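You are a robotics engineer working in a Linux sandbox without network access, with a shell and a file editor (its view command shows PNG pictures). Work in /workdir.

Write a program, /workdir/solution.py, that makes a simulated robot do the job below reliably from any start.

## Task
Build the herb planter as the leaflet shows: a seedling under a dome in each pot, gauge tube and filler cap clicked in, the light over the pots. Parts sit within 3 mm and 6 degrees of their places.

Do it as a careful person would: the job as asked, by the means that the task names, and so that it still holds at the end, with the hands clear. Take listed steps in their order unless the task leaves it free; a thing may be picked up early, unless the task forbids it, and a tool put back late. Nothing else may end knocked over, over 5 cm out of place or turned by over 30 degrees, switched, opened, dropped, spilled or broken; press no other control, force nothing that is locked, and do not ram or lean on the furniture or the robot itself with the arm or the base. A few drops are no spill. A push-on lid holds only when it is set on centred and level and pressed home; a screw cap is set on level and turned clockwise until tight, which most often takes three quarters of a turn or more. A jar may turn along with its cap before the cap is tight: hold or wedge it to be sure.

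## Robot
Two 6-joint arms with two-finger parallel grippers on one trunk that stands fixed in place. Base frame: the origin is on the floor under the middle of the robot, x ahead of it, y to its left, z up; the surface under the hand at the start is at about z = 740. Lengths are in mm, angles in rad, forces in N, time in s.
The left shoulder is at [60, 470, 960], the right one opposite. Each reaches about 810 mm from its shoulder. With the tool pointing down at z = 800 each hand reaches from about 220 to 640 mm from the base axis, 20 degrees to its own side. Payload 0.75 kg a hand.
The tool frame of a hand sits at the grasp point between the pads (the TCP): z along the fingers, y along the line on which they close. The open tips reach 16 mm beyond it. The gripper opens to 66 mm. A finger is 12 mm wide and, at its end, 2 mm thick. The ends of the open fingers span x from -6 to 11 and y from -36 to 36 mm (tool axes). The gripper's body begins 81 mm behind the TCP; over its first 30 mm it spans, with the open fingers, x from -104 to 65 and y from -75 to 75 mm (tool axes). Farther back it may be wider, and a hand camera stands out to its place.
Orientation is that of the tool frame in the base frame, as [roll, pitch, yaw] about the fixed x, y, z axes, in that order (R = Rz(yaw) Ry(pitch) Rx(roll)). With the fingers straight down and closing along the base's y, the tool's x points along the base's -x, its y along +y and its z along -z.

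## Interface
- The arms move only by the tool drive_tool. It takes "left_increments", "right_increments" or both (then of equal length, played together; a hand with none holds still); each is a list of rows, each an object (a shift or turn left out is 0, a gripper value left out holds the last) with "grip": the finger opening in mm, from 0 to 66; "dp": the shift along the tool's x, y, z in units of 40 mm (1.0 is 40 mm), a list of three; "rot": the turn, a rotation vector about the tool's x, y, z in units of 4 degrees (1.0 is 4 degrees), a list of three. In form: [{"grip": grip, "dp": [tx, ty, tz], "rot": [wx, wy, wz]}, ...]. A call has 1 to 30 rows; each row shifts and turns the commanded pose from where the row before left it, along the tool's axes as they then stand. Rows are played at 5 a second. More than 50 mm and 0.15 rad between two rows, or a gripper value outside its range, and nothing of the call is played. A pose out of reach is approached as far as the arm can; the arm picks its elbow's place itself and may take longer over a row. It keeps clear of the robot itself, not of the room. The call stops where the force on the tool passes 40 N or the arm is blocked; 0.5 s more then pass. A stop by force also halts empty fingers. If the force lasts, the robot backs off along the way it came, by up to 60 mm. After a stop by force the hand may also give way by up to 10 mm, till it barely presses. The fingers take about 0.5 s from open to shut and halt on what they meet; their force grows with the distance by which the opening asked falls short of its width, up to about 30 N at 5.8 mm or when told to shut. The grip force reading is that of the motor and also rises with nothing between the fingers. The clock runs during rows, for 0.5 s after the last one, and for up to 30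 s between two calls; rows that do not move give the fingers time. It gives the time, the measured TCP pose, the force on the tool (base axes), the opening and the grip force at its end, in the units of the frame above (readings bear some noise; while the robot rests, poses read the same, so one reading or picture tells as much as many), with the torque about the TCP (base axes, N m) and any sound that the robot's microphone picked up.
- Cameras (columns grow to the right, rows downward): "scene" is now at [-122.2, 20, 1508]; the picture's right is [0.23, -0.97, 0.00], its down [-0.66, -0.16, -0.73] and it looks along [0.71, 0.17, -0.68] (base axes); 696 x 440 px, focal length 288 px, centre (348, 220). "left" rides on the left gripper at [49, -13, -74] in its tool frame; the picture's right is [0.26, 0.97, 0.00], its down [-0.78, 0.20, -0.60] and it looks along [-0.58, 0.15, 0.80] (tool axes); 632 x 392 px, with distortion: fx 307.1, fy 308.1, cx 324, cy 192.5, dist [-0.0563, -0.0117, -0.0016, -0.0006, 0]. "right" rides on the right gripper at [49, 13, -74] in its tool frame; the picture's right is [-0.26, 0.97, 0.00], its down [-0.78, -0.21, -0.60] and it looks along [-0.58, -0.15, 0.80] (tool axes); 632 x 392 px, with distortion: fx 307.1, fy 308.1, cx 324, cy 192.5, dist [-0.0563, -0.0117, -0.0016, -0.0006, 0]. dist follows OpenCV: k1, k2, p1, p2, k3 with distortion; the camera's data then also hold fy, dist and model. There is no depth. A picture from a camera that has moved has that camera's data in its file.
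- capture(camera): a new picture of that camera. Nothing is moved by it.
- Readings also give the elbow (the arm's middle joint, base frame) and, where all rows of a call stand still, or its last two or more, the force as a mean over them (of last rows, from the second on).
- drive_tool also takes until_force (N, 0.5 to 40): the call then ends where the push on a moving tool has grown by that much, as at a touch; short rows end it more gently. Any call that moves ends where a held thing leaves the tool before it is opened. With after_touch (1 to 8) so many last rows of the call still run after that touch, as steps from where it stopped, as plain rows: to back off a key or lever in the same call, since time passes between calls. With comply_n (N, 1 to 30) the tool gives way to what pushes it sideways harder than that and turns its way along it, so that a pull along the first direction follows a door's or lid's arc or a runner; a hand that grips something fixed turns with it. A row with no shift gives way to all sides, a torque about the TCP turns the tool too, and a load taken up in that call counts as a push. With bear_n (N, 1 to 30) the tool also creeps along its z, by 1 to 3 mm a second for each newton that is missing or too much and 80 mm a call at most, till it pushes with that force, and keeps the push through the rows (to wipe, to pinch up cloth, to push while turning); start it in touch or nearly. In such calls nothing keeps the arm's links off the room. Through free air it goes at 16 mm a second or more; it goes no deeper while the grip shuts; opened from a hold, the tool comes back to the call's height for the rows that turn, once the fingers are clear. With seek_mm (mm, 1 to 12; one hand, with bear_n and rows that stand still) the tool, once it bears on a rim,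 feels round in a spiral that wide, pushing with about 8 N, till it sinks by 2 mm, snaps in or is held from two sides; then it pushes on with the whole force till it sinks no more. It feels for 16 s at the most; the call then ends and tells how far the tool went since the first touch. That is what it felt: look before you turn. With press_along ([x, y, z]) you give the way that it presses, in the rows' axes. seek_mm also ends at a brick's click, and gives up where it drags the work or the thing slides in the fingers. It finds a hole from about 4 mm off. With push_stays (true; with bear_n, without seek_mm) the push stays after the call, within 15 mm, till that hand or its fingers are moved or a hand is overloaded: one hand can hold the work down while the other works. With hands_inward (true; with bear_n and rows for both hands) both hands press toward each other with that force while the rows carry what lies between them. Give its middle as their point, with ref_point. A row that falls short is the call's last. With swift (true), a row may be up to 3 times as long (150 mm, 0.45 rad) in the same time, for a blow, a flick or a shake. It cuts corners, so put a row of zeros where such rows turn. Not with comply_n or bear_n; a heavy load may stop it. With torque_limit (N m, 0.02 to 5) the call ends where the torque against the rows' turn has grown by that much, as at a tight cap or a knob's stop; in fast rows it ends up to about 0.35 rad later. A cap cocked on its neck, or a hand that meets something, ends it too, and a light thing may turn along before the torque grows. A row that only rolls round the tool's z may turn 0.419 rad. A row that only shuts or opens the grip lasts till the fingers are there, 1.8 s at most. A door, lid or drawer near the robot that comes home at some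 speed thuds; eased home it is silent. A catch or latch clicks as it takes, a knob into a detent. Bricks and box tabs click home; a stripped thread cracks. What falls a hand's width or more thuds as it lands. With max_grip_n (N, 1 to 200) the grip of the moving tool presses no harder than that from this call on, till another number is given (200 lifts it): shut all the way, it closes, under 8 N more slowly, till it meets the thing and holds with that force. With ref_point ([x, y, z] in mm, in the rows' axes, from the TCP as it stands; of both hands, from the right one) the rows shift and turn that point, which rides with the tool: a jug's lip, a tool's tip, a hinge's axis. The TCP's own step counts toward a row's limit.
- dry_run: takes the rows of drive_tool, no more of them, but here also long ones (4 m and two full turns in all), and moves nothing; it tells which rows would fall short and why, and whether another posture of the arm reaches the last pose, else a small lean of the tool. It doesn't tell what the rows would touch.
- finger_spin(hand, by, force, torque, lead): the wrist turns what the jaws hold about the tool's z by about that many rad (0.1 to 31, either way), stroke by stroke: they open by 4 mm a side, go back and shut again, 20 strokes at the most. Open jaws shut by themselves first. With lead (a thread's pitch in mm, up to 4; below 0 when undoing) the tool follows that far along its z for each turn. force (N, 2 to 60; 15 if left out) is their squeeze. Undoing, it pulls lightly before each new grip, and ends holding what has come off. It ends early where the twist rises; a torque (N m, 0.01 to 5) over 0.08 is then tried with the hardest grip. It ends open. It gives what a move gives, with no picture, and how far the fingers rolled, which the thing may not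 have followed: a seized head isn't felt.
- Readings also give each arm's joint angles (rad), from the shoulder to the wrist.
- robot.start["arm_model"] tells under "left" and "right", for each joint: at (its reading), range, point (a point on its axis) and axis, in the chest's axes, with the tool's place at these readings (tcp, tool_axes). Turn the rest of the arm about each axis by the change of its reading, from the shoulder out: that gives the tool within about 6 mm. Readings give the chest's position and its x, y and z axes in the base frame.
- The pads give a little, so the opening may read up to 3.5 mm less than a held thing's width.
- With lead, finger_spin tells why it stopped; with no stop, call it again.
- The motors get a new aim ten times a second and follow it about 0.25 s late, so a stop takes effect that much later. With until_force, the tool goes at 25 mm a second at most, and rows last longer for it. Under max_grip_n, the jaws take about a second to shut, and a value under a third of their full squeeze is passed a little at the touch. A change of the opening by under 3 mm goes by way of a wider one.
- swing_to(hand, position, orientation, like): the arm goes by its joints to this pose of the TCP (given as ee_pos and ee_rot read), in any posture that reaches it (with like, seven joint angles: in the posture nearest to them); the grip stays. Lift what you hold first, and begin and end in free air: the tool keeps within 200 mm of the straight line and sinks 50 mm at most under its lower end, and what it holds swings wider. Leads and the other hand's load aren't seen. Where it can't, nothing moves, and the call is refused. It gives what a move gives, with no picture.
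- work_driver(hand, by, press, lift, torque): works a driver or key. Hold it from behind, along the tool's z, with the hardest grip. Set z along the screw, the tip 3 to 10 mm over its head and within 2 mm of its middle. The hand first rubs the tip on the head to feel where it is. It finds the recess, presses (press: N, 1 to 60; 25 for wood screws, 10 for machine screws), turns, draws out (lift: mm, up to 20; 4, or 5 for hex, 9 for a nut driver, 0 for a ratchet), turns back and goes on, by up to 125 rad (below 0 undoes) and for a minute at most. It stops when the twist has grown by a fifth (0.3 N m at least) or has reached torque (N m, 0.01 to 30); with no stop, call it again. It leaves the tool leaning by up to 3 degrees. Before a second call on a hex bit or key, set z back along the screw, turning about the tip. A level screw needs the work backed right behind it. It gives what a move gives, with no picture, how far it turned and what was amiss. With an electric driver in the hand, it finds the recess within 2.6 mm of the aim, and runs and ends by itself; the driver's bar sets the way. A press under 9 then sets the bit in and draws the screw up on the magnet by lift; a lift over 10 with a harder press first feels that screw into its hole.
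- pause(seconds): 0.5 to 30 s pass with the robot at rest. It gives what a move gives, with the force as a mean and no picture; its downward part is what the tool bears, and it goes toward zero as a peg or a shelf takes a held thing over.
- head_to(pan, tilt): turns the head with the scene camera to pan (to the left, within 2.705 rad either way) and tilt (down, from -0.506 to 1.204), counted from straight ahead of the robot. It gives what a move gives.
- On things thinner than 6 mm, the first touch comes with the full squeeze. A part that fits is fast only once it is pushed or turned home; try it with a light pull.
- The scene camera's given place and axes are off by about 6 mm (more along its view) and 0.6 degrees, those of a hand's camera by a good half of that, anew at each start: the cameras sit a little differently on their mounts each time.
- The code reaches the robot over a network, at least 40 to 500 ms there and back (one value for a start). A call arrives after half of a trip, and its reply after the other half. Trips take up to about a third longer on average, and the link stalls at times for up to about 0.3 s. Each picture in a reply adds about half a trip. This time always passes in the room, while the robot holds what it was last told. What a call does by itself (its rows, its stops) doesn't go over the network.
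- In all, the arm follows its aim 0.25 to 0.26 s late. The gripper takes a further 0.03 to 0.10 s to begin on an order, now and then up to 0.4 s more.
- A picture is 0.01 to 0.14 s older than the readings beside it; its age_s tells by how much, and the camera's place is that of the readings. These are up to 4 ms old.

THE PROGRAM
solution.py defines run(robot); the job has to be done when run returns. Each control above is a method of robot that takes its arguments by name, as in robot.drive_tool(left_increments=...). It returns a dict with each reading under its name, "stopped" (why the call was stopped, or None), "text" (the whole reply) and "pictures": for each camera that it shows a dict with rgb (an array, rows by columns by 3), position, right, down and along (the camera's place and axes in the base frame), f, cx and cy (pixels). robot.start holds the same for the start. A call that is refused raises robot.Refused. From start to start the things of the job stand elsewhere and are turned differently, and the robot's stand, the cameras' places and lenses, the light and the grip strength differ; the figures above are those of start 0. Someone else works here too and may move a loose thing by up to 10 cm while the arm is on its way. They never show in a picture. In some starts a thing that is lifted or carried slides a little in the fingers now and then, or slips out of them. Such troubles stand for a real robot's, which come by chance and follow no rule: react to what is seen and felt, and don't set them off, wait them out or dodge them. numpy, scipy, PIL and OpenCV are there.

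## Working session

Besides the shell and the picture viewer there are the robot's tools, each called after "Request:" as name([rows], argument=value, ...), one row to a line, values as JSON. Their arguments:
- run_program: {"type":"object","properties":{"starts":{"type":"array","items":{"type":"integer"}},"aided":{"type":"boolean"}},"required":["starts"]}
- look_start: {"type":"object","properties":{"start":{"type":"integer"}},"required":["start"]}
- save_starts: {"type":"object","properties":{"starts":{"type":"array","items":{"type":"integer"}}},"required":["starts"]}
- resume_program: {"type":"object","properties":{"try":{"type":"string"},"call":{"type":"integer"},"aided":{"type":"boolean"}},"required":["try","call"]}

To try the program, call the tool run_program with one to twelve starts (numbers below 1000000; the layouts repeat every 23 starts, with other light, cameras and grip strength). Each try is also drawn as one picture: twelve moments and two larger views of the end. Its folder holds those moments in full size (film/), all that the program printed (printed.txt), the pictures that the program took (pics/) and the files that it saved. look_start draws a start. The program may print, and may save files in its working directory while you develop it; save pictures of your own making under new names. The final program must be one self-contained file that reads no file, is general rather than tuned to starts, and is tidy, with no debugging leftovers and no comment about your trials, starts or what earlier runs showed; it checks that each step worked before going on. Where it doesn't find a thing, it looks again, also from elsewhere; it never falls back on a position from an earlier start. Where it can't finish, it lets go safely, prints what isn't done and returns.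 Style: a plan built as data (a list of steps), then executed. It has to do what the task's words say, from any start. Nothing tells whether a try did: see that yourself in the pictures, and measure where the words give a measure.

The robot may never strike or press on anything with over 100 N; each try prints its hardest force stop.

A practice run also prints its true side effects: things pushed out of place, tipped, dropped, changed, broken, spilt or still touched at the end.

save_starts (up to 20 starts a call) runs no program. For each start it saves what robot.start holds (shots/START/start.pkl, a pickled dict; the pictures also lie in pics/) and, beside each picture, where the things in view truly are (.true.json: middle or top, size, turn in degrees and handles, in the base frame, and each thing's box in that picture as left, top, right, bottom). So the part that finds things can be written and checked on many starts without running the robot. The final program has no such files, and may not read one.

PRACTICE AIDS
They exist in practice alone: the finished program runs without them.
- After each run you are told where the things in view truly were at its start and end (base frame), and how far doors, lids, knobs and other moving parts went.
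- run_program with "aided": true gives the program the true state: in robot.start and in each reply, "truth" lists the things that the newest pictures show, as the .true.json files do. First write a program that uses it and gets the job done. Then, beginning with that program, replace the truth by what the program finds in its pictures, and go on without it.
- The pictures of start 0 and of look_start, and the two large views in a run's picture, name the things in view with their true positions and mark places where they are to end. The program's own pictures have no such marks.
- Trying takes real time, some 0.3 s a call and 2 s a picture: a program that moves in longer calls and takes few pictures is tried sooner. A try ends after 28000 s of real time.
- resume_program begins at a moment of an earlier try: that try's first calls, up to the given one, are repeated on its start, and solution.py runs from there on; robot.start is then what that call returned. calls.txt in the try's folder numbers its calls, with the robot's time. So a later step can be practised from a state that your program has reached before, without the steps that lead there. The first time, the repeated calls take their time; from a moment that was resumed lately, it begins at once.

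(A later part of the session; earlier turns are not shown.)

```bash
cd /workdir/dev; cat src/60_world.py src/70_arm.py src/75_plan.py
```

```text
# ---------------------------------------------------------------- the things on the table

SURE = 0.7


def resting(shape, shift):
    """How far a thing at rest may be from a guess at its pose."""
    height, tilt = (3.0, 2.0) if shape in (DECK, LAMP, LEAFLET) else (0.3, 0.1)
    return spread_of(shift, height, tilt, shift / shape.radius / DEG)


class World:
    """The things whose poses are known, those that were lost, those built in by name, and the table's outline."""

    def __init__(self):
        self.things, self.lost, self.built, self.corners = [], [], {}, None

    def all(self, *shapes):
        return [thing for thing in self.things if thing.shape in shapes]

    def first(self, shape):
        return next(iter(self.all(shape)), None)

    def loose(self, *shapes):
        return [thing for thing in self.all(*shapes) if thing not in self.built.values()]

    @property
    def base(self):
        """The part by which the planter is best seen."""
        return self.built.get("deck") or self.built["trough"]

    def without(self, thing):
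        return [other for other in self.things if other is not thing]

    def lose(self, thing):
        self.things = self.without(thing)
        self.lost.append(thing)

    def find_table(self, view):
        xs, ys = np.arange(100, 1000, 4), np.arange(-1000, 1000, 4)
        spots = lattice(xs, ys, [TABLE])
        blue = ndimage.binary_opening(view.look_up("blue", view.project(spots)).reshape(len(xs), len(ys)) > 160, iterations=2)
        labels = ndimage.label(ndimage.binary_dilation(blue, iterations=3))[0] * blue
        top = spots[labels.ravel() == np.bincount(labels[blue]).argmax(), :2]
        self.corners = cv2.boxPoints(cv2.minAreaRect(top.astype(np.float32))).astype(float)

    def inland(self, points):
        """How far the points lie inside the table's edge."""
        sides = np.roll(self.corners, -1, 0) - self.corners
        normals = sides[:, ::-1] * (-1, 1) / np.linalg.norm(sides, axis=1)[:, None]
        return (points[..., :2] @ normals.T - (self.corners * normals).sum(1)).min(-1)

    def ground(self, spots):
        """The spots, each at the height of the table or of a tray's floor."""
        spots = np.c_[spots[:, :2], np.full(len(spots), TABLE)]
        for tray in self.all(TRAY):
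            spots[(np.abs(carry(invert(tray.pose), spots)[:, :2]) < TRAY.high[:2]).all(1), 2] = TABLE + 4
        return spots

    def spots(self, grain, margin=0.0, near=None, reach=math.inf):
        """A grid of spots on the table, perhaps only those within reach of a point."""
        spots = lattice(*(np.arange(low, high, grain) for low, high in zip(self.corners.min(0), self.corners.max(0))))
        spots = spots[self.inland(spots) > margin]
        return self.ground(spots if near is None else spots[np.linalg.norm(spots - near[:2], axis=1) < reach])

    def overlaps(self, thing):
        inner = carry(thing.pose, thing.shape.middle + 0.75 * (thing.shape.skin - thing.shape.middle))
        return any(other.distance(inner).min() < 0 or length(other.middle - thing.middle) < 25 for other in self.things
                   if other is not thing and (other.shape is TRAY) == (thing.shape is TRAY))

    def search(self, shape, views, count=1, stances=1, near=None, reach=math.inf):
        """Adds up to count more things of one shape that the views show, and gives them."""
        spots = self.spots(shape.grain, 0.6 * (shape.high - shape.middle)[:2].min(), near, reach)
        for thing in self.things if shape.grain < 5 else ():
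            spots = spots[thing.distance(spots + 10 * UP) > 5]
        solid = [thing for thing in self.things if thing.shape is not TRAY or shape is TRAY]
        areas = {view: view.unexplained(solid) for view in views}
        rated, found, step = [], [], 0.7 * shape.grain
        for stance in shape.stances[:stances] if len(spots) else ():
            for pose in scan(shape, stance, views, areas, spots, count + 7):
                fit = Fit(Thing(shape, pose), resting(shape, 2 * shape.grain))
                snap(fit, views, np.array([0, 0, step / shape.radius, step, step, 0]), areas)
                if not self.overlaps(fit.thing):
                    adjust(views, [fit], self.things, (4, 3, 2))
                    templates = [Template(view, fit.thing, areas[view]) for view in views]
                    rated.append((fit.rating + likeness(templates, np.eye(4)[None], 1.0)[0], fit))
        for _, fit in sorted(rated, key=lambda pair: -pair[0]):
            if fit.rating > SURE and len(found) < count and not self.overlaps(fit.thing):
                found.append(fit.thing)
                self.things.append(fit.thing)
        return found

    def refine(self, views, reaches, shift=3.0):
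        """Fits the cameras and all things to each other."""
        fits = [Fit(thing, resting(thing.shape, shift)) for thing in self.things]
        adjust(views, fits, self.things, reaches, calibrate=True)
        return fits

    def turn_trough(self, views):
        """Settles at which end of the trough the float's well stands."""
        trough = self.first(TROUGH)
        poses, edges = (trough.pose, trough.pose @ turned(z=math.pi)), []
        for trough.pose in poses:
            outlines = [Outline(view, trough, self.things).near((*GAUGE, 42), 20) for view in views]
            edges.append(sum(outline.measure(2).support()[0] for outline in outlines if len(outline.points)))
        trough.pose = poses[int(np.argmax(edges))]

    def survey(self, overview, views):
        """Finds everything from the head's picture and the hands' pictures, calibrating the arms on the way."""
        self.find_table(overview)
        for shape in (TROUGH, LEAFLET, DECK, LAMP):
            self.search(shape, [overview])
        shifts = []
        for calibration in dict.fromkeys(view.calibration for view in views):
            own = [view for view in views if view.calibration is calibration]
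            find_mount(own)
            shifts.append(align(own, self.things))
        move = frame((*np.mean(shifts, 0), 0))
        for thing in self.things:
            thing.pose = move @ thing.pose
        views = [overview, *views]
        overview.given = move @ overview.given
        overview.update()
        self.refine(views, (14, 10, 7, 5), 15.0)
        self.turn_trough(views)
        self.refine(views, (5, 4, 3), 10.0)
        self.find_table(overview)
        for group in ((TRAY,), (POT, SEEDLING), (CAP, FLOAT, POST, DOME, TUBE)):
            for shape in group:
                self.search(shape, views, STOCK[shape])
            fits = self.refine(views, (4, 3, 2))
        self.things = [fit.thing for fit in fits if fit.rating > SURE]
        if self.missing():
            self.complete(views)
            fits = self.refine(views, (4, 3, 2))
        return fits

    def missing(self):
        return [shape for shape, count in STOCK.items() if len(self.all(shape)) < count]

    def complete(self, views, near=None, reach=math.inf):
        """Looks for what is missing, also lying down or upside down."""
        for shape in self.missing():
            self.search(shape, views, STOCK[shape] - len(self.all(shape)), len(shape.stances), near, reach)
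# ---------------------------------------------------------------- an arm

OPEN = 66.0
SPAN = 590.0
STIFFNESS = 1000 * np.array([43, 265, 227, 10.4, 37, 10.4])
FRICTION = 3.5
PLAY = np.array([8, 32, 14, 11, 13, 11]) / 1000


class Trouble(Exception):
    """Something did not go as planned, so the step has to be taken up anew."""


def wrist_of(poses):
    return poses[..., :3, 3] - HAND * poses[..., :3, 2]


def between(start, end, share):
    return start @ motion(share * step_of(invert(start) @ end))


class Arm:
    """One arm. Its poses are true ones; the readings and the command follow from the calibration.

    load is the thing in its fingers, hold that thing's pose in the tool's axes, and width the gap on it.
    """

    def __init__(self, robot, side):
        self.robot, self.side, self.width = robot, side, 0.0
        self.load = self.hold = self.gripped = self.origin = self.view = None
        self.take(robot.start)
        self.command = self.reading
        self.calibration = Calibration(side, invert(self.reading) @ View(robot.start["pictures"][side]).given)

    def take(self, reply):
        attitude = Rotation.from_euler("xyz", reply[f"{self.side}_ee_rot"]).as_matrix()
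        self.reading = frame(reply[f"{self.side}_ee_pos"], attitude)
        self.gap, self.report = reply[f"{self.side}_finger_gap"], reply.get("text", "")
        if self.load:
            self.load.pose = self.pose @ self.hold

    @property
    def pose(self):
        return self.calibration.true_pose(self.reading)

    def miss(self, pose):
        """How far the foot of the load, or else the TCP, is from where it would be at a true pose of the tool."""
        return ((self.pose - pose) @ (self.hold if self.load else np.eye(4)))[:3, 3]

    def look(self):
        self.view = View(self.robot.capture(camera=self.side)["pictures"][self.side], self.calibration, self.gap)
        return self.view

    def drive(self, commands, grip=None, rest=1, **options):
        """Plays one row for each commanded pose, and then some that stand still."""
        rows, last = [], self.command
        for command in list(commands) + [commands[-1] if len(commands) else last] * rest:
            step, last = step_of(invert(last) @ command), command
            rows.append({"dp": (step[3:] / 40).tolist(), "rot": (step[:3] / (4 * DEG)).tolist()})
        if grip is not None:
            rows[0]["grip"] = float(np.clip(grip, 0, OPEN))
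        reply = self.robot.drive_tool(**{f"{self.side}_increments": rows}, **options)
        self.take(reply)
        self.command = self.reading if reply["stopped"] or "out of reach" in self.report else last
        if reply["stopped"]:
            raise Trouble(f"the {self.side} hand stopped: {reply['stopped']}")
        if self.load and self.gap < self.width / 2:
            raise Trouble(f"the {self.load.shape.name} slipped out")

    def ease(self, command, pace, **options):
        """Takes the command straight to a pose close by, in rows of about pace mm."""
        step = step_of(invert(self.command) @ command)
        count = int(np.clip(max(length(step[3:]), 200 * length(step[:3])) / pace + 2, 2, 26))
        self.drive([self.command @ motion(step * (k + 1) / count) for k in range(count)], **options)

    def aim_for(self, pose):
        """The joint angles to command for a true pose close by, if each joint goes on lagging as it does now."""
        command, reading, wanted = inverse(self.side, np.array([self.command, self.reading, self.calibration.reading_for(pose)]))
        return command + wrapped(wanted - reading)

    def nudge(self, pose, height):
        """Goes to a height over a true pose close by. Every joint arrives as in a descent, with its play taken up."""
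        start, aim = inverse(self.side, self.command), self.aim_for(raised(pose, height))
        falling = np.subtract(*inverse(self.side, np.array([raised(pose, -1), pose])))
        back = aim - PLAY * np.where(falling > -1e-4, 1, -1)
        count = 2 + int(min(np.abs(wrapped(back - start)).max() / 0.025, 20))
        joints = [*np.linspace(start, start + wrapped(back - start), count + 1)[1:], *(back + share * (aim - back) for share in (0.5, 0.8, 1))]
        self.drive([forward(self.side, own)[0] for own in joints])

    def settle(self, pose, height, tolerance):
        """Nudges the tool till it hangs straight over a true pose."""
        miss = 0 * UP
        for gain in (1.0, 0.9, 0.7, 0.6, 0.5, 0.6, 0.5):
            self.nudge(frame((1 - gain) * miss) @ pose, height)
            miss = self.miss(pose) - height * UP
            if length(miss * (1, 1, 0.3)) < tolerance:
                break

    def within_reach(self, pose):
        out = wrist_of(pose) - SHOULDER[self.side]
        return frame(-out * max(0, 1 - SPAN / length(out))) @ pose

    def way(self, poses):
        """Poses close together along a way through the given ones, which goes by the joints in between."""
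        joints = [inverse(self.side, pose) for pose in poses]
        result = []
        for start, end, first, last in zip(poses, poses[1:], joints, joints[1:]):
            count = 2 + int(max(np.abs(last - first).max() / 0.04, length(end[:3, 3] - start[:3, 3]) / 12))
            for share in np.arange(1, count + 1) / count:
                if np.abs(last - first)[[0, 3, 5]].max() < 0.3:
                    result.append(between(start, end, share))
                else:
                    pose = forward(self.side, first + share * (last - first))[0]
                    result.append(self.within_reach(raised(pose, start[2, 3] + share * (end - start)[2, 3] - pose[2, 3])))
        return result

    def follow(self, poses, grip=None, pace=None):
        """Goes through the true poses, easing in and out; pace is the longest row in mm."""
        pace = pace or (30 if self.load else 42)
        commands = [self.command] + self.way([self.command] + [self.calibration.reading_for(pose) for pose in poses])
        steps = np.array([step_of(invert(a) @ b) for a, b in zip(commands, commands[1:])])
        marks = np.r_[0, np.cumsum(np.maximum(np.linalg.norm(steps[:, 3:], axis=1), 320 * np.linalg.norm(steps[:, :3], axis=1)))] / pace
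        calls = 1 + int(marks[-1] / 25)
        count = 3 + int(marks[-1] / calls + 0.999)
        speeds = np.minimum(np.minimum(np.arange(1, count + 1), np.arange(count, 0, -1)), 3.0)
        for call in range(calls):
            places = np.interp((call + np.cumsum(speeds) / speeds.sum()) * marks[-1] / calls, marks, np.arange(len(marks)))
            indices = np.minimum(places.astype(int), len(steps) - 1)
            self.drive([commands[i] @ motion((place - i) * steps[i]) for i, place in zip(indices, places)], grip)

    def bent(self, force):
        """The change of the command by which the soft joints push the tool straight down with a force."""
        joints = inverse(self.side, self.reading)
        pose, axes = forward(self.side, joints)
        torques = axes.T @ np.r_[np.cross(pose[:3, 3], UP), UP] * -force
        return forward(self.side, joints + torques / STIFFNESS)[0] @ invert(pose)

    def rise(self, height):
        """Goes straight up after a descent, first taking up the joints' friction."""
        start = self.bent(-2 * FRICTION) @ self.command
        shares = np.linspace(0, 1, 3 + int(height / 7))[1:]
        self.drive([between(self.command, start, 0.5), start] + [self.within_reach(raised(start, share * height)) for share in shares])

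    def touch(self, depth, force=3.0, **options):
        """Creeps down till the load bears on something, and gives the command at which it just rests there."""
        start, height = self.command, self.reading[2, 3]
        down = (forward(self.side, self.aim_for(raised(self.pose, -depth)))[0] - start)[:3, 3] / depth
        self.drive([], rest=min(30, 7 + int(depth / 2.2)), bear_n=force, press_along=(down @ start[:3, :3]).tolist(), **options)
        rest = frame(down * (height - self.reading[2, 3])) @ start
        self.command = raised(rest, -force - 2)
        return rest

    def grip(self, gap, **options):
        self.drive([], gap, rest=3, **options)

    def reset(self):
        """Gives the arm an absolute aim in free air, so that its command is known again."""
        aim = self.within_reach(raised(self.reading, 15))
        orientation = Rotation.from_matrix(aim[:3, :3]).as_euler("xyz").tolist()
        self.take(self.robot.swing_to(hand=self.side, position=aim[:3, 3].tolist(), orientation=orientation))
        self.command = aim
# ---------------------------------------------------------------- the plan

# A step sets one part on the part of an earlier step; seat is its pose in that part's frame. The other lengths are
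# heights over the seat: at clear it is free of everything, at entry it meets a narrow rim, and where there is no such
# rim it is let go at drop and centres itself. A part that clicks is pressed till the click is heard.
Step = namedtuple("Step", "name shape on seat clear entry drop clicks", defaults=(0, 0, False))

PLAN = [
    Step("deck", DECK, "trough", upright(0, 0, 52), clear=11, entry=8),
    Step("float", FLOAT, "deck", upright(*GAUGE, -47), clear=68, entry=67),
    Step("filler cap", CAP, "deck", upright(*FILLER, 12.1), clear=9, entry=8, clicks=True),
    Step("gauge tube", TUBE, "deck", upright(*GAUGE, 12.5), clear=30, entry=7.6, clicks=True),
    *(Step(f"pot {n}", POT, "deck", upright(*at, -28.7), clear=44, drop=5) for n, at in enumerate(HOLES, 1)),
    *(Step(f"seedling {n}", SEEDLING, f"pot {n}", upright(0, 0, 2), clear=52, drop=10) for n in range(1, 5)),
    *(Step(f"dome {n}", DOME, f"pot {n}", upright(0, 0, 46), clear=28, entry=7) for n in range(1, 5)),
    Step("post", POST, "deck", upright(*SOCKET, PLATE), clear=25, entry=24.5),
    Step("lamp", LAMP, "post", upright(0, 0, 107), clear=24, entry=23),
]
```

```bash
cd /workdir/dev; cat src/80_planning.py src/90_build.py
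```

```text
# ---------------------------------------------------------------- choosing grasps and ways

TIP, PAD = 15.0, 2.0


def hand_points(gap):
    """Points over a hand in the tool's axes, and how much room each of them needs."""
    sections = np.array([(-76, -21, 21, 6, 30), (-52, -26, 29, 6, 30), (-36, -18, 20, 4, 25), (-20, -12, 16, 2, 17),
                         (0, -6, 12, 0, 8), (TIP, -5, 10, 0, 2)])
    parts = []
    for z in (TIP, 10, 4, -3, -11, -20, -28, -36, -44, -52, -64, -76):
        x0, x1, y0, y1 = (np.interp(z, sections[:, 0], column) for column in sections[:, 1:].T)
        parts += [lattice(np.linspace(x0, x1, 4), sign * (gap / 2 + np.array([y0, y1])), [z]) for sign in (1, -1)]
    boxes = (((-22, 22, 4), (-78, 78, 11), (-103, -77, 2)), ((38, 70, 3), (-30, 30, 4), (-102, -72, 2)),
             ((-112, -40, 5), (-24, 24, 4), (-141, -94, 3)), ((-35, 35, 3), (-35, 35, 3), (-235, -125, 4)))
    points = np.vstack(parts + [lattice(*(np.linspace(*axis) for axis in box)) for box in boxes])
    return points, np.interp(points[:, 2], (-70, -10, TIP), (6, 2, 0))


def room_for(points, things, floor=TABLE):
    """How far each point is from the table and from the nearest of the things."""
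    room, flat = points[..., 2].ravel() - floor, points.reshape(-1, 3)
    low, high = flat.min(0), flat.max(0)
    for thing in things:
        if length(thing.middle - np.clip(thing.middle, low, high)) < thing.shape.radius + 30:
            local = carry(invert(thing.pose), flat)
            near = np.flatnonzero(((local > thing.shape.low - 30) & (local < thing.shape.high + 30)).all(1))
            room[near] = np.minimum(room[near], thing.shape.distance(local[near]))
    return room.reshape(points.shape[:-1])


def placed(poses, points):
    return points @ poses[:, :3, :3].transpose(0, 2, 1) + poses[:, None, :3, 3]


def excess(values, limit, unit):
    return (np.maximum(values - limit, 0) / unit) ** 2


def strain(arm, poses):
    """How awkward each tool pose is for the arm; infinite beyond its limits."""
    span = np.linalg.norm(wrist_of(poses) - SHOULDER[arm.side], axis=-1)
    joints = inverse(arm.side, poses) - arm.calibration.values[:6]
    lean, roll, bend = joints[..., 1], np.abs(joints[..., [3, 5]]).max(-1), joints[..., 4]
    cost = excess(span, 545, 35) + excess(lean, 1.1, 0.08) + excess(-bend, -0.6, 0.25) + excess(roll, 0.5, 2.5) + excess(-span, -260, 40)
    return np.where((span < SPAN) & (span > 170) & (lean < 1.21) & (bend > 0.17) & (bend < 2.05) & (roll < 2.95), cost, np.inf)


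def crowding(poses, gap, things, rises=(0,)):
    """How tight it is for the hand at each pose and straight above it; infinite where it would touch."""
    points, needs = hand_points(gap)
    points = placed(poses, points)
    room = np.min([(room_for(points + rise * UP, things) - needs).min(1) for rise in rises], 0)
    return np.where(room > 0, excess(-room, -6, 4), np.inf)


class Grip(namedtuple("Grip", "at width headings", defaults=((0,),))):
    """Where the pads take a part, how thick it is there, and which ways the hand may head in its frame."""

    def grasp(self, heading, tilt, bite):
        return tool_pose(self.at, heading * DEG, tilt * DEG) @ frame((-PAD, 0, bite - TIP))


GRIPS = {
    TROUGH: [Grip((0, side * 62.5, 44), 3, (0, 180)) for side in (1, -1)],
    DECK: [Grip((*SOCKET, 29), 25.4, (0, 180))],
    POT: [Grip((0, 0, 49.5), 49.4)],
    SEEDLING: [Grip((0, 0, 52), 32.4)],
    DOME: [Grip((0, 0, 24), 42.8)],
    TUBE: [Grip((0, 0, 45), 17)],
    CAP: [Grip((0, 0, 14.5), 34.4)],
    FLOAT: [Grip((0, 0, 81), 5.5)],
    POST: [Grip((0, 0, 95), 16)],
    LAMP: [Grip((0, 0, 14), 25.6, (-90, 90)), Grip((0, 0, 23), 25.6, (0, 180))],
}
TILTS = (-45, -20, -10, 0, 8, 16, 24, 32, 39, 45, 50, 53, 56, 59)
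Route = namedtuple("Route", "cost thing arm grip grasp start end final", defaults=(False,))


def turns_of(shape, free=False):
    """The turns about its own axis that leave a part as it is; with free, any turns."""
    step = 15 * DEG if free or shape.round else shape.period
    return np.array([turned(z=angle) for angle in np.arange(0, 2 * math.pi - 1e-6, step)])


def best_turns(arm, poses, grasps, gap, things, rise):
    """For each grasp, which of a part's like poses suits the arm best, and at what cost."""
    tools = poses[None] @ grasps[:, None]
    costs = np.maximum(strain(arm, tools), strain(arm, raised(tools, rise)))
    costs[np.abs(tools[..., 2, 1]) > 0.2] = np.inf
    possible = np.isfinite(costs)
    if possible.any():
        costs[possible] += crowding(tools[possible], gap, things, (0, 14, 32))
    return costs.min(1), poses[costs.argmin(1)]


def find_route(arms, others, thing, ends, rise=40.0):
    """The arm and grasp that best take a thing from where it is to one of the end poses, among the other things."""
    starts, routes = thing.pose @ turns_of(thing.shape), []
    for arm, grip in itertools.product(arms, GRIPS[thing.shape]):
        choices = lattice(grip.headings, TILTS, [7.0] if tilt_of(thing.pose) < 0.5 else [7.0, 2.0])
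        grasps = np.array([grip.grasp(*choice) for choice in choices])
        costs, picks = best_turns(arm, starts, grasps, min(grip.width + 14, OPEN), others, 40.0)
        costs += np.where(choices[:, 1] > 0, choices[:, 1] / 22, np.minimum(choices[:, 1] / -10, 3)) ** 2 + 2 * (choices[:, 2] < 7)
        able = np.isfinite(costs)
        if able.any():
            placing, places = best_turns(arm, ends, grasps[able], grip.width + 8, others, rise)
            routes += [Route(cost, thing, arm, grip, *rest) for cost, *rest in zip(costs[able] + placing, grasps[able], picks[able], places)]
    return cheapest(routes)


def cheapest(routes):
    return min((route for route in routes if route and route.cost < np.inf), key=lambda route: route.cost, default=None)


def find_outlook(arm, world, points, like, distances=(150, 190, 240), skip=()):
    """A tool pose, turned much like a given one, from which the hand's camera has a clear view of the points."""
    middle, heading = points.mean(0), math.atan2(-like[0, 1], like[1, 1])
    mount = arm.calibration.mount
    choices = lattice(np.arange(-180, 180, 20), (-10, 5, 20, 35), distances)
    poses = np.array([tool_pose(middle, heading + swing * DEG, tilt * DEG) @ frame(-carry(mount, np.array([0, -0.27, 0.96]) * distance))
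                      for swing, tilt, distance in choices])
    costs = strain(arm, poses) + (choices[:, 0] / 60) ** 2 + (choices[:, 1] / 25) ** 2 + (choices[:, 2] - distances[0]) / 50
    things, rated = world.without(arm.load), []
    for index in np.argsort(costs):
        if costs[index] >= min(rated, default=(np.inf,))[0]:
            break
        cost = costs[index] + crowding(raised(poses[index, None], -15), OPEN, things)[0]
        if cost < np.inf:
            eye = (poses[index] @ mount)[:3, 3]
            hidden = [thing.hides(points, eye) for thing in things if thing not in skip and length(thing.middle - middle) < thing.shape.radius + 150]
            rated.append((cost + 12 * np.any(hidden + [np.zeros(len(points))], 0).mean(), index))
    return poses[min(rated)[1]] if rated else None


def find_way(arm, world, goal, gap, descent=24):
    """Poses that lead the hand and its load up, over the things, and down to the goal."""
    start, points = arm.pose, hand_points(gap)[0][::2]
    if arm.load:
        points = np.vstack([points, carry(arm.hold, arm.load.shape.skin)])
    near = length(goal[:3, 3] - start[:3, 3]) < 130
    for height in np.arange(min(start[2, 3], goal[2, 3]), 1150, 12):
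        ends = [arm.within_reach(raised(pose, max(least, height - pose[2, 3]))) for pose, least in ((start, 0), (goal, descent))]
        room = room_for(placed(np.array(ends[:1] + arm.way(ends)), points), world.without(arm.load), TABLE + 60 * bool(world.lost))
        if room.min() > (16 if near else 32):
            break
    return ends + [goal]


# ---------------------------------------------------------------- choosing places

RELAY = 3.0
SMALL = (POT, SEEDLING, DOME, TUBE, CAP, FLOAT)
FOOTPRINT = Shape("footprint", [TROUGH.prisms[0]], ())


def reach_cost(side, points):
    """The cost of the lean that an arm needs to work at each point."""
    distance = np.linalg.norm(points[..., :2] - SHOULDER[side][:2], axis=-1)
    return np.where(distance < 705, excess(distance, 530, 100) + excess(-distance, -260, 40), np.inf)


def nearest_side(point):
    return min(SHOULDER, key=lambda side: length(point - SHOULDER[side]))


def glide(start, end, count=9):
    """Poses from one on the table to another, shifted and turned evenly."""
    turning = wrapped(yaw_of(end) - yaw_of(start))
    return np.array([upright(*(start + share * (end - start))[:3, 3], yaw_of(start) + share * turning) for share in np.linspace(0, 1, count)])


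def find_spots(world, thing, sides, kept=()):
    """Free spots where a part can stand within reach of the given arms, best first."""
    spots, size = world.spots(15, 45), thing.shape.high[:2].max()
    solid = [Thing(FOOTPRINT, other.pose) if other.shape is TROUGH else other for other in world.without(thing) if other.shape is not TRAY]
    room = np.min([other.distance(spots + 10 * UP) for other in solid + list(kept)], 0) - size
    rims = np.min([np.abs(TRAY.prisms[1].distance(carry(invert(tray.pose), spots) + 1000 * UP)) for tray in world.all(TRAY)], 0, initial=np.inf)
    costs = sum(reach_cost(side, spots) for side in sides) + excess(-room, -50, 14) + np.linalg.norm(spots - thing.middle, axis=1) / 400
    costs[(room < 18) | (rims < size + 8)] = np.inf
    while costs.min() < np.inf:
        spot = spots[costs.argmin()]
        costs[np.linalg.norm(spots - spot, axis=1) < 50] = np.inf
        yield frame(spot)


def routes_aside(arms, world, thing, sides, kept=(), stances=(np.eye(4),)):
    """Routes that set a part down on free spots."""
    for spot, stance in itertools.product(itertools.islice(find_spots(world, thing, sides, kept), 7), stances):
        ends = spot @ turns_of(thing.shape, free=True) @ stance
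        if stance[2, 2] < 0.5:
            ends = (ends[:, None] @ turns_of(thing.shape)).reshape(-1, 4, 4)
        route = find_route(arms, world.without(thing), thing, ends)
        if route:
            yield route


def find_move(arms, world, parts, ends, rise):
    """The next move toward getting one of the parts to one of the end poses, by way of the table if that is easier."""
    best = cheapest(find_route(arms, world.without(part), part, ends, rise) for part in parts)
    best, detours = best and best._replace(final=True), []
    for part in parts if not best or best.cost > 2 * RELAY else ():
        for sides in dict.fromkeys((nearest_side(part.middle), side) for side in SHOULDER if reach_cost(side, ends[0, :3, 3]) < np.inf):
            for first in routes_aside(arms, world, part, sides):
                second = find_route(arms, world.without(part), Thing(part.shape, first.end), ends, rise)
                best = cheapest([best, second and first._replace(cost=first.cost + RELAY + second.cost)])
                detours.append(first)
    for part in parts if not best else ():
        lying = [stance for stance in part.shape.stances if abs(stance[2, 2]) < 0.5] if part.pose[2, 2] < -0.5 else []
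        detours += routes_aside(arms, world, part, [nearest_side(part.middle)], stances=lying)
    return best or cheapest(detours) or find_clearing(arms, world, parts)


def find_clearing(arms, world, parts):
    """A route that takes away what stands closest to one of the parts."""
    pairs = [(length(other.middle - part.middle), other) for part in parts for other in world.loose(*SMALL) if other not in parts]
    for distance, other in sorted(pairs, key=lambda pair: pair[0]):
        kept = [Thing(FOOTPRINT, part.pose @ turned(z=angle)) for part in parts for angle in (0, 90 * DEG)]
        route = distance < 140 and cheapest(routes_aside(arms, world, other, [nearest_side(other.middle)], kept))
        if route:
            return route
    return None


def seats_on(trough):
    seats = {"trough": trough}
    for step in PLAN:
        seats[step.name] = seats[step.on] @ step.seat
    return seats


def find_sites(world):
    """For each turn of the trough, the pose where it suits the arms best, with the cost and the parts in its way."""
    trough = world.first(TROUGH)
    grid = lattice(np.arange(290, 600, 12), np.arange(-200, 200, 12), np.arange(0, 360, 15))
    poses = np.array([trough.pose] + [upright(x, y, TABLE, yaw * DEG) for x, y, yaw in grid])
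    turning = wrapped(np.arctan2(poses[:, 1, 0], poses[:, 0, 0]) - yaw_of(trough.pose))
    costs, seats = RELAY * (np.arange(len(poses)) > 0) + turning**2, seats_on(poses)
    for step in PLAN:
        points = placed(seats[step.name], np.array([GRIPS[step.shape][0].at]))[:, 0]
        parts = np.array([thing.middle for thing in world.all(step.shape)] or [trough.middle])
        costs += np.min([reach_cost(side, points) + 1.5 * RELAY * (np.linalg.norm((parts - shoulder)[:, :2], axis=1) > 720).mean()
                         for side, shoulder in SHOULDER.items()], 0)
    small = world.all(*SMALL)
    fixed = [thing for thing in world.without(trough) if thing not in small]
    outline, sites = FOOTPRINT.prisms[0].ring(8, 8)[0][::2], {None: (costs[0], trough.pose, [])}
    least = min(15, room_for(carry(trough.pose, outline), fixed, -np.inf).min() - 1)
    for index in np.argsort(costs[1:]) + 1:
        if costs[index] >= min(site[0] for site in sites.values()) + 8:
            break
        way, yaw = glide(trough.pose, poses[index]), grid[index - 1, 2]
        if costs[index] >= sites.get(yaw, (np.inf,))[0] or world.inland(carry(way[-1], outline)).min() < 15:
            continue
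        if room_for(carry(way[-1], outline), fixed, -np.inf).min() > 15 and room_for(placed(way, outline), fixed, -np.inf).min() > least:
            in_way = [thing for thing in small
                      if FOOTPRINT.distance(placed(np.linalg.inv(way[1:]), thing.middle[None]) * (1, 1, 0) + 10 * UP).min() < thing.shape.radius * 0.6 + 14]
            if costs[index] + RELAY * len(in_way) < sites.get(yaw, (np.inf,))[0]:
                sites[yaw] = (costs[index] + RELAY * len(in_way), poses[index], in_way)
    return sorted(sites.values(), key=lambda site: site[0])


def find_siting_move(arms, world):
    """The next move toward having the trough where the arms can fill it, or None if it is there."""
    trough, rated = world.first(TROUGH), []
    for cost, pose, in_way in find_sites(world):
        others, seats = [thing for thing in world.without(trough) if thing not in in_way], seats_on(pose)
        for step in (step for step in PLAN if step.shape not in SMALL):
            for part in world.all(step.shape):
                route = find_route(arms, [], part, seats[step.name] @ turns_of(step.shape))
                cost += route.cost if route else 20
        route = None
        if pose is not trough.pose:
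            kept = [Thing(FOOTPRINT, own) for own in glide(trough.pose, pose)]
            aside = [next(routes_aside(arms, world, thing, [nearest_side(thing.middle)], kept), None) for thing in in_way]
            slide = find_route(arms, others, trough, pose[None], 10)
            if not slide or not all(aside):
                continue
            route, cost = cheapest(aside) or slide, cost + slide.cost
        rated.append((cost, route))
    return min(rated, key=lambda pair: pair[0])[1]
# ---------------------------------------------------------------- doing the job

# Where each hand looks from at first: x, y toward the other side, z, heading and tilt in degrees.
SURVEY = {
    "right": [(350, 0, 980, 40, 10), (370, -110, 1000, 110, -15), (460, -70, 980, 70, 15), (320, -80, 1000, 10, -15),
              (260, -210, 1030, 10, -10), (500, -170, 990, 70, 0), (470, -290, 980, -40, -10), (540, -370, 980, 40, -10),
              (440, -530, 1010, 110, -15), (370, -400, 1030, 20, -25)],
    "left": [(310, -180, 1040, 10, -20), (320, -50, 990, 10, -10), (400, -100, 980, 70, 10), (440, -140, 1010, 130, -25),
             (410, -360, 1050, 30, -25), (540, -440, 1020, -50, -20), (450, -450, 990, -30, -15), (400, -380, 980, -85, 5)]}
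PARKED = (170, -560, 1020, -30, 0)
SEEN = 0.55
TRIES = 8
IN_HAND = np.array([1.5 * DEG, 4 * DEG, 1.0 * DEG, 2.0, 0.4, 2.0])


def sided(side, x, y, z, heading, tilt):
    return tool_pose((x, SENSE[side] * y, z), SENSE[side] * heading * DEG, tilt * DEG)


class Builder:
    def __init__(self, robot):
        self.robot, self.world = robot, World()
        self.arms = [Arm(robot, side) for side in SURVEY]

    # ------------------------------------------------------------ moving and looking

    def park(self, arm):
        parked = sided(arm.side, *PARKED)
        if length(arm.miss(parked)) > 60:
            arm.follow(find_way(arm, self.world, parked, arm.gap, 0))

    def go(self, arm, goal, gap=None):
        if goal is None:
            raise Trouble(f"the {arm.side} hand has no place to look from")
        for other in self.arms:
            if other is not arm:
                self.park(other)
        arm.follow(find_way(arm, self.world, goal, max(gap or 0, arm.gap)), gap)

    def survey(self):
        for arm in self.arms:
            arm.follow([sided(arm.side, *PARKED)], OPEN)
        self.robot.head_to(pan=0, tilt=0.85)
        overview, views = View(self.robot.capture(camera="scene")["pictures"]["scene"]), []
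        for arm in self.arms:
            for spot in SURVEY[arm.side]:
                arm.follow([sided(arm.side, *spot)])
                views.append(arm.look())
            arm.follow([sided(arm.side, *PARKED)])
        self.world.survey(overview, views)
        self.world.built["trough"] = self.world.first(TROUGH)

    def refit(self, view, thing, shift, least=15):
        """Fits a resting thing to a picture that shows at least so much of its edges. What is built moves as one."""
        before = thing.pose
        turning = 0.01 if thing.shape.round and tilt_of(before) < 0.2 else shift / thing.shape.radius / DEG
        fit = best_fit(thing, [view], self.world.things, spread_of(shift, 1.0, 0.15, turning))
        fit.step[[0, 1, 5] if fit.rating > SEEN and fit.seen > least else slice(None)] = 0
        fit.update()
        for other in self.world.built.values() if thing in self.world.built.values() else ():
            if other is not thing:
                other.pose = thing.pose @ invert(before) @ other.pose
        return fit

    def confirm(self, view, thing, shift=8.0):
        """Makes sure that a thing is where it is thought to be."""
        before = thing.pose
        if self.refit(view, thing, shift).rating < SEEN and self.refit(view, thing, 30.0).rating < SURE:
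            self.world.lose(thing)
            raise Trouble(f"the {thing.shape.name} is not where it was")
        if np.abs(carry(thing.pose, thing.shape.skin) - carry(before, thing.shape.skin)).max() > shift + 6:
            raise Trouble(f"the {thing.shape.name} has moved")

    def fit_load(self, arm, view):
        """Finds how the load sits between the fingers: as it was gripped, or else wherever it has slid to."""
        fits = []
        for hold, spread in ((arm.gripped, IN_HAND), (arm.hold, IN_HAND * (2, 4, 2, 4, 1, 4))):
            if not fits or fits[0].rating < SURE:
                arm.load.pose = view.tool @ hold
                fits.append(best_fit(arm.load, [view], self.world.things, spread, view.tool))
        fit = fits[-1] if fits[-1].rating > fits[0].rating + 0.1 else fits[0]
        fit.update()
        arm.hold = invert(view.tool) @ arm.load.pose
        return fit

    def look_at(self, arm, thing, like, points=None):
        """A picture of a thing, or of some points of it, from close by."""
        points = carry(thing.pose, thing.shape.skin[::5] if points is None else points)
        distances = np.array([150, 190, 240]) + 0.6 * np.ptp(points, axis=0).max()
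        self.go(arm, find_outlook(arm, self.world, points, like, distances, [thing]))
        return arm.look()

    def peek(self, arm, guide, seat, clear):
        """A tool pose with the load near its seat, from which the camera has a good view of the guide."""
        tool, view, rated = raised(seat, clear + 22) @ invert(arm.hold), copy.copy(arm.view), []
        view.gap, view.layers = arm.gap, {}
        ahead, side = np.cross(tool[:3, 1], UP), tool[:3, 1] * (1, 1, 0)
        size = 30 + arm.load.shape.radius / 3
        load, others = Thing(arm.load.shape, tool), self.world.without(arm.load)
        for back, across, up in lattice((-1, 0, 1, 2), (-2, -1, 0, 1, 2), (0, 0.8)) * size:
            pose = frame(across * side - back * ahead + up * UP) @ tool
            load.pose = pose @ arm.hold
            points = np.vstack([carry(pose, hand_points(arm.gap)[0]), carry(load.pose, load.shape.skin)])
            if strain(arm, pose) < np.inf and room_for(points, others).min() > 14:
                view.reading = arm.calibration.reading_for(pose)
                view.update()
                outline = Outline(view, guide, others + [load])
                if len(outline.points) > 10:
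                    rated.append((outline.doubt(raised(seat, clear)[:3, 3]) + 10 / len(outline.points) + length([back, across, up]) / (12 * size), pose))
        return min(rated, key=lambda pair: pair[0], default=(0, tool))[1]

    # ------------------------------------------------------------ handling

    def pick(self, route):
        arm, thing, grip = route.arm, route.thing, route.grip
        thing.pose = route.start
        self.confirm(self.look_at(arm, thing, thing.pose @ route.grasp, circle(0, 12) + grip.at), thing)
        above = carry(thing.pose, thing.shape.skin)[:, 2].max() - carry(thing.pose, grip.at)[2] + 20
        self.go(arm, raised(thing.pose @ route.grasp, above + 4), min(grip.width + 15, OPEN))
        arm.nudge(thing.pose @ route.grasp, above)
        self.confirm(arm.look(), thing, 3.0)
        tool = thing.pose @ route.grasp
        arm.settle(tool, above - 7, 2.0)
        arm.settle(tool, 0, 1.2)
        arm.grip(0)
        if not -4.5 < arm.gap - grip.width < 2.5:
            raise Trouble(f"the fingers missed the {thing.shape.name}")
        arm.load, arm.width, arm.hold = thing, arm.gap, invert(arm.pose) @ thing.pose
        arm.hold[1, 3] -= carry(arm.hold, grip.at)[1]
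        arm.gripped, arm.origin = arm.hold, thing.pose
        if thing.shape is not TROUGH:
            arm.rise(30)

    def release(self, arm, grip):
        thing, arm.load = arm.load, None
        arm.grip(grip.width + 8)
        arm.rise(min(60, carry(thing.pose, thing.shape.skin)[:, 2].max() - arm.pose[2, 3] + 30))
        arm.reset()

    def put_down(self, arm, grip, end):
        thing = arm.load
        self.go(arm, raised(end, 20) @ invert(arm.hold))
        self.fit_load(arm, arm.look())
        arm.settle(end @ invert(arm.hold), 6, 3.0)
        arm.ease(arm.touch(5), 2)
        self.release(arm, grip)
        thing.pose = frame(thing.pose[:3, 3] * (1, 1, 0) + end[2, 3] * UP, end[:3, :3])

    def slide(self, arm, grip, end):
        trough, tool = arm.load, end @ invert(arm.hold)
        arm.follow(raised(glide(trough.pose, end), 8) @ invert(arm.hold), pace=8)
        arm.nudge(tool, 0)
        arm.ease(arm.reading, 3)
        self.release(arm, grip._replace(width=10))
        trough.pose = upright(*trough.pose[:2, 3], TABLE, yaw_of(trough.pose))
        self.confirm(self.look_at(arm, trough, tool), trough, 30.0)

    def sight(self, arm, step, seat, first=False):
        """Looks at the load and at the planter, and gives the tool's pose for a seat in its guide's frame."""
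        view, guide = arm.look(), self.world.built[step.on]
        self.fit_load(arm, view)
        if first:
            self.confirm(view, self.world.base, 3.0)
        else:
            self.refit(view, self.world.base, 1.0, 90)
        if step.shape is LAMP:
            fit = best_fit(guide, [view], self.world.things, spread_of(0.3, 0.3, 1.0, 1.0))
            dump(self, view, fit, "guide")
        return guide.pose @ seat @ invert(arm.hold)

    def insert(self, step, route):
        arm, guide = route.arm, self.world.built[step.on]
        seat = invert(guide.pose) @ raised(route.end, -step.drop)
        self.go(arm, self.peek(arm, guide if step.shape is LAMP else self.world.base, guide.pose @ seat, step.clear))
        tool = self.sight(arm, step, seat, first=True)
        self.go(arm, raised(tool, step.clear + 16))
        arm.nudge(tool, step.clear + 10)
        tool = self.sight(arm, step, seat)
        if step.entry < step.clear - 5:
            arm.settle(tool, step.clear + 4, 1.5)
        if step.drop:
            arm.settle(tool, step.drop + 12, 1.2)
            arm.nudge(tool, step.drop)
        else:
            self.seat(arm, step, seat, tool)
        self.release(arm, route.grip)
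        route.thing.pose = guide.pose @ seat

    def seat(self, arm, step, seat, tool):
        """Feels the load into its seat, trying beside the aim if it stands on the rim."""
        for aside in (0 * UP, 0 * UP, *circle(0, 1.0, 5)):
            arm.settle(frame(aside) @ tool, step.entry + 4.5, 0.6)
            rest = arm.touch(step.entry + 5)
            log("touched", arm.miss(tool))
            for force in (10, 16, 22) if step.clicks else (6,):
                if step.clicks or arm.miss(tool)[2] > 3:
                    height = arm.reading[2, 3]
                    arm.ease(arm.bent(force) @ rest, 3, rest=3)
                    clicked = "snap" in arm.report
                    log("pressed", force, arm.miss(tool))
                    rest = raised(rest, min(0, arm.reading[2, 3] - height))
                    if clicked:
                        break
            arm.ease(rest, 4)
            log("rested", arm.miss(tool))
            if arm.miss(tool)[2] < 3.5:
                return
            self.sight(arm, step, seat)
            arm.rise(step.entry + 20 - arm.miss(tool)[2])
            arm.reset()
            arm.nudge(tool, step.entry + 10)
            tool = self.sight(arm, step, seat)
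        raise Trouble(f"the {step.name} does not go into its seat")

    def verify(self, step, route):
        thing = route.thing
        self.world.built[step.name] = thing
        view = self.look_at(route.arm, thing, thing.pose @ route.grasp)
        self.refit(view, self.world.base, 3.0)
        seat = thing.pose
        dump(self, view, best_fit(thing, [view], self.world.things, spread_of(0.3, 0.3, 0.3, 0.3)), "seated")
        thing.pose = seat
        dump(self, view, best_fit(thing, [view], self.world.things, spread_of(2, 3, 3, 2)), "free")
        thing.pose = seat

    # ------------------------------------------------------------ the steps

    def site_trough(self):
        """Makes one move toward having the trough within good reach, and tells whether it is there."""
        route = find_siting_move(self.arms, self.world)
        if route:
            show_route(route)
            self.pick(route)
            (self.slide if route.thing.shape is TROUGH else self.put_down)(route.arm, route.grip, route.end)
        return route is None

    def advance(self, step):
        """Makes one move toward a step, and tells whether the step is done."""
        seat = self.world.built[step.on].pose @ step.seat
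        ends = raised(seat, step.drop) @ turns_of(step.shape)
        route = find_move(self.arms, self.world, self.world.loose(step.shape), ends, step.clear + 16 - step.drop)
        if not route:
            raise Trouble(f"no grasp takes the {step.name} to its seat")
        show_route(route)
        self.pick(route)
        if not route.final:
            self.put_down(route.arm, route.grip, route.end)
            return False
        self.insert(step, route)
        self.verify(step, route)
        return True

    def in_order(self):
        """The plan's steps; of like ones, those first that lie farthest from the arm on the parts' side."""
        for shape, steps in itertools.groupby(PLAN, lambda step: step.shape):
            shoulder = SHOULDER[nearest_side(np.mean([thing.middle for thing in self.world.all(shape)], 0))]
            seats = seats_on(self.world.built["trough"].pose)
            yield from sorted(steps, key=lambda step: -length(seats[step.name][:3, 3] - shoulder))
```

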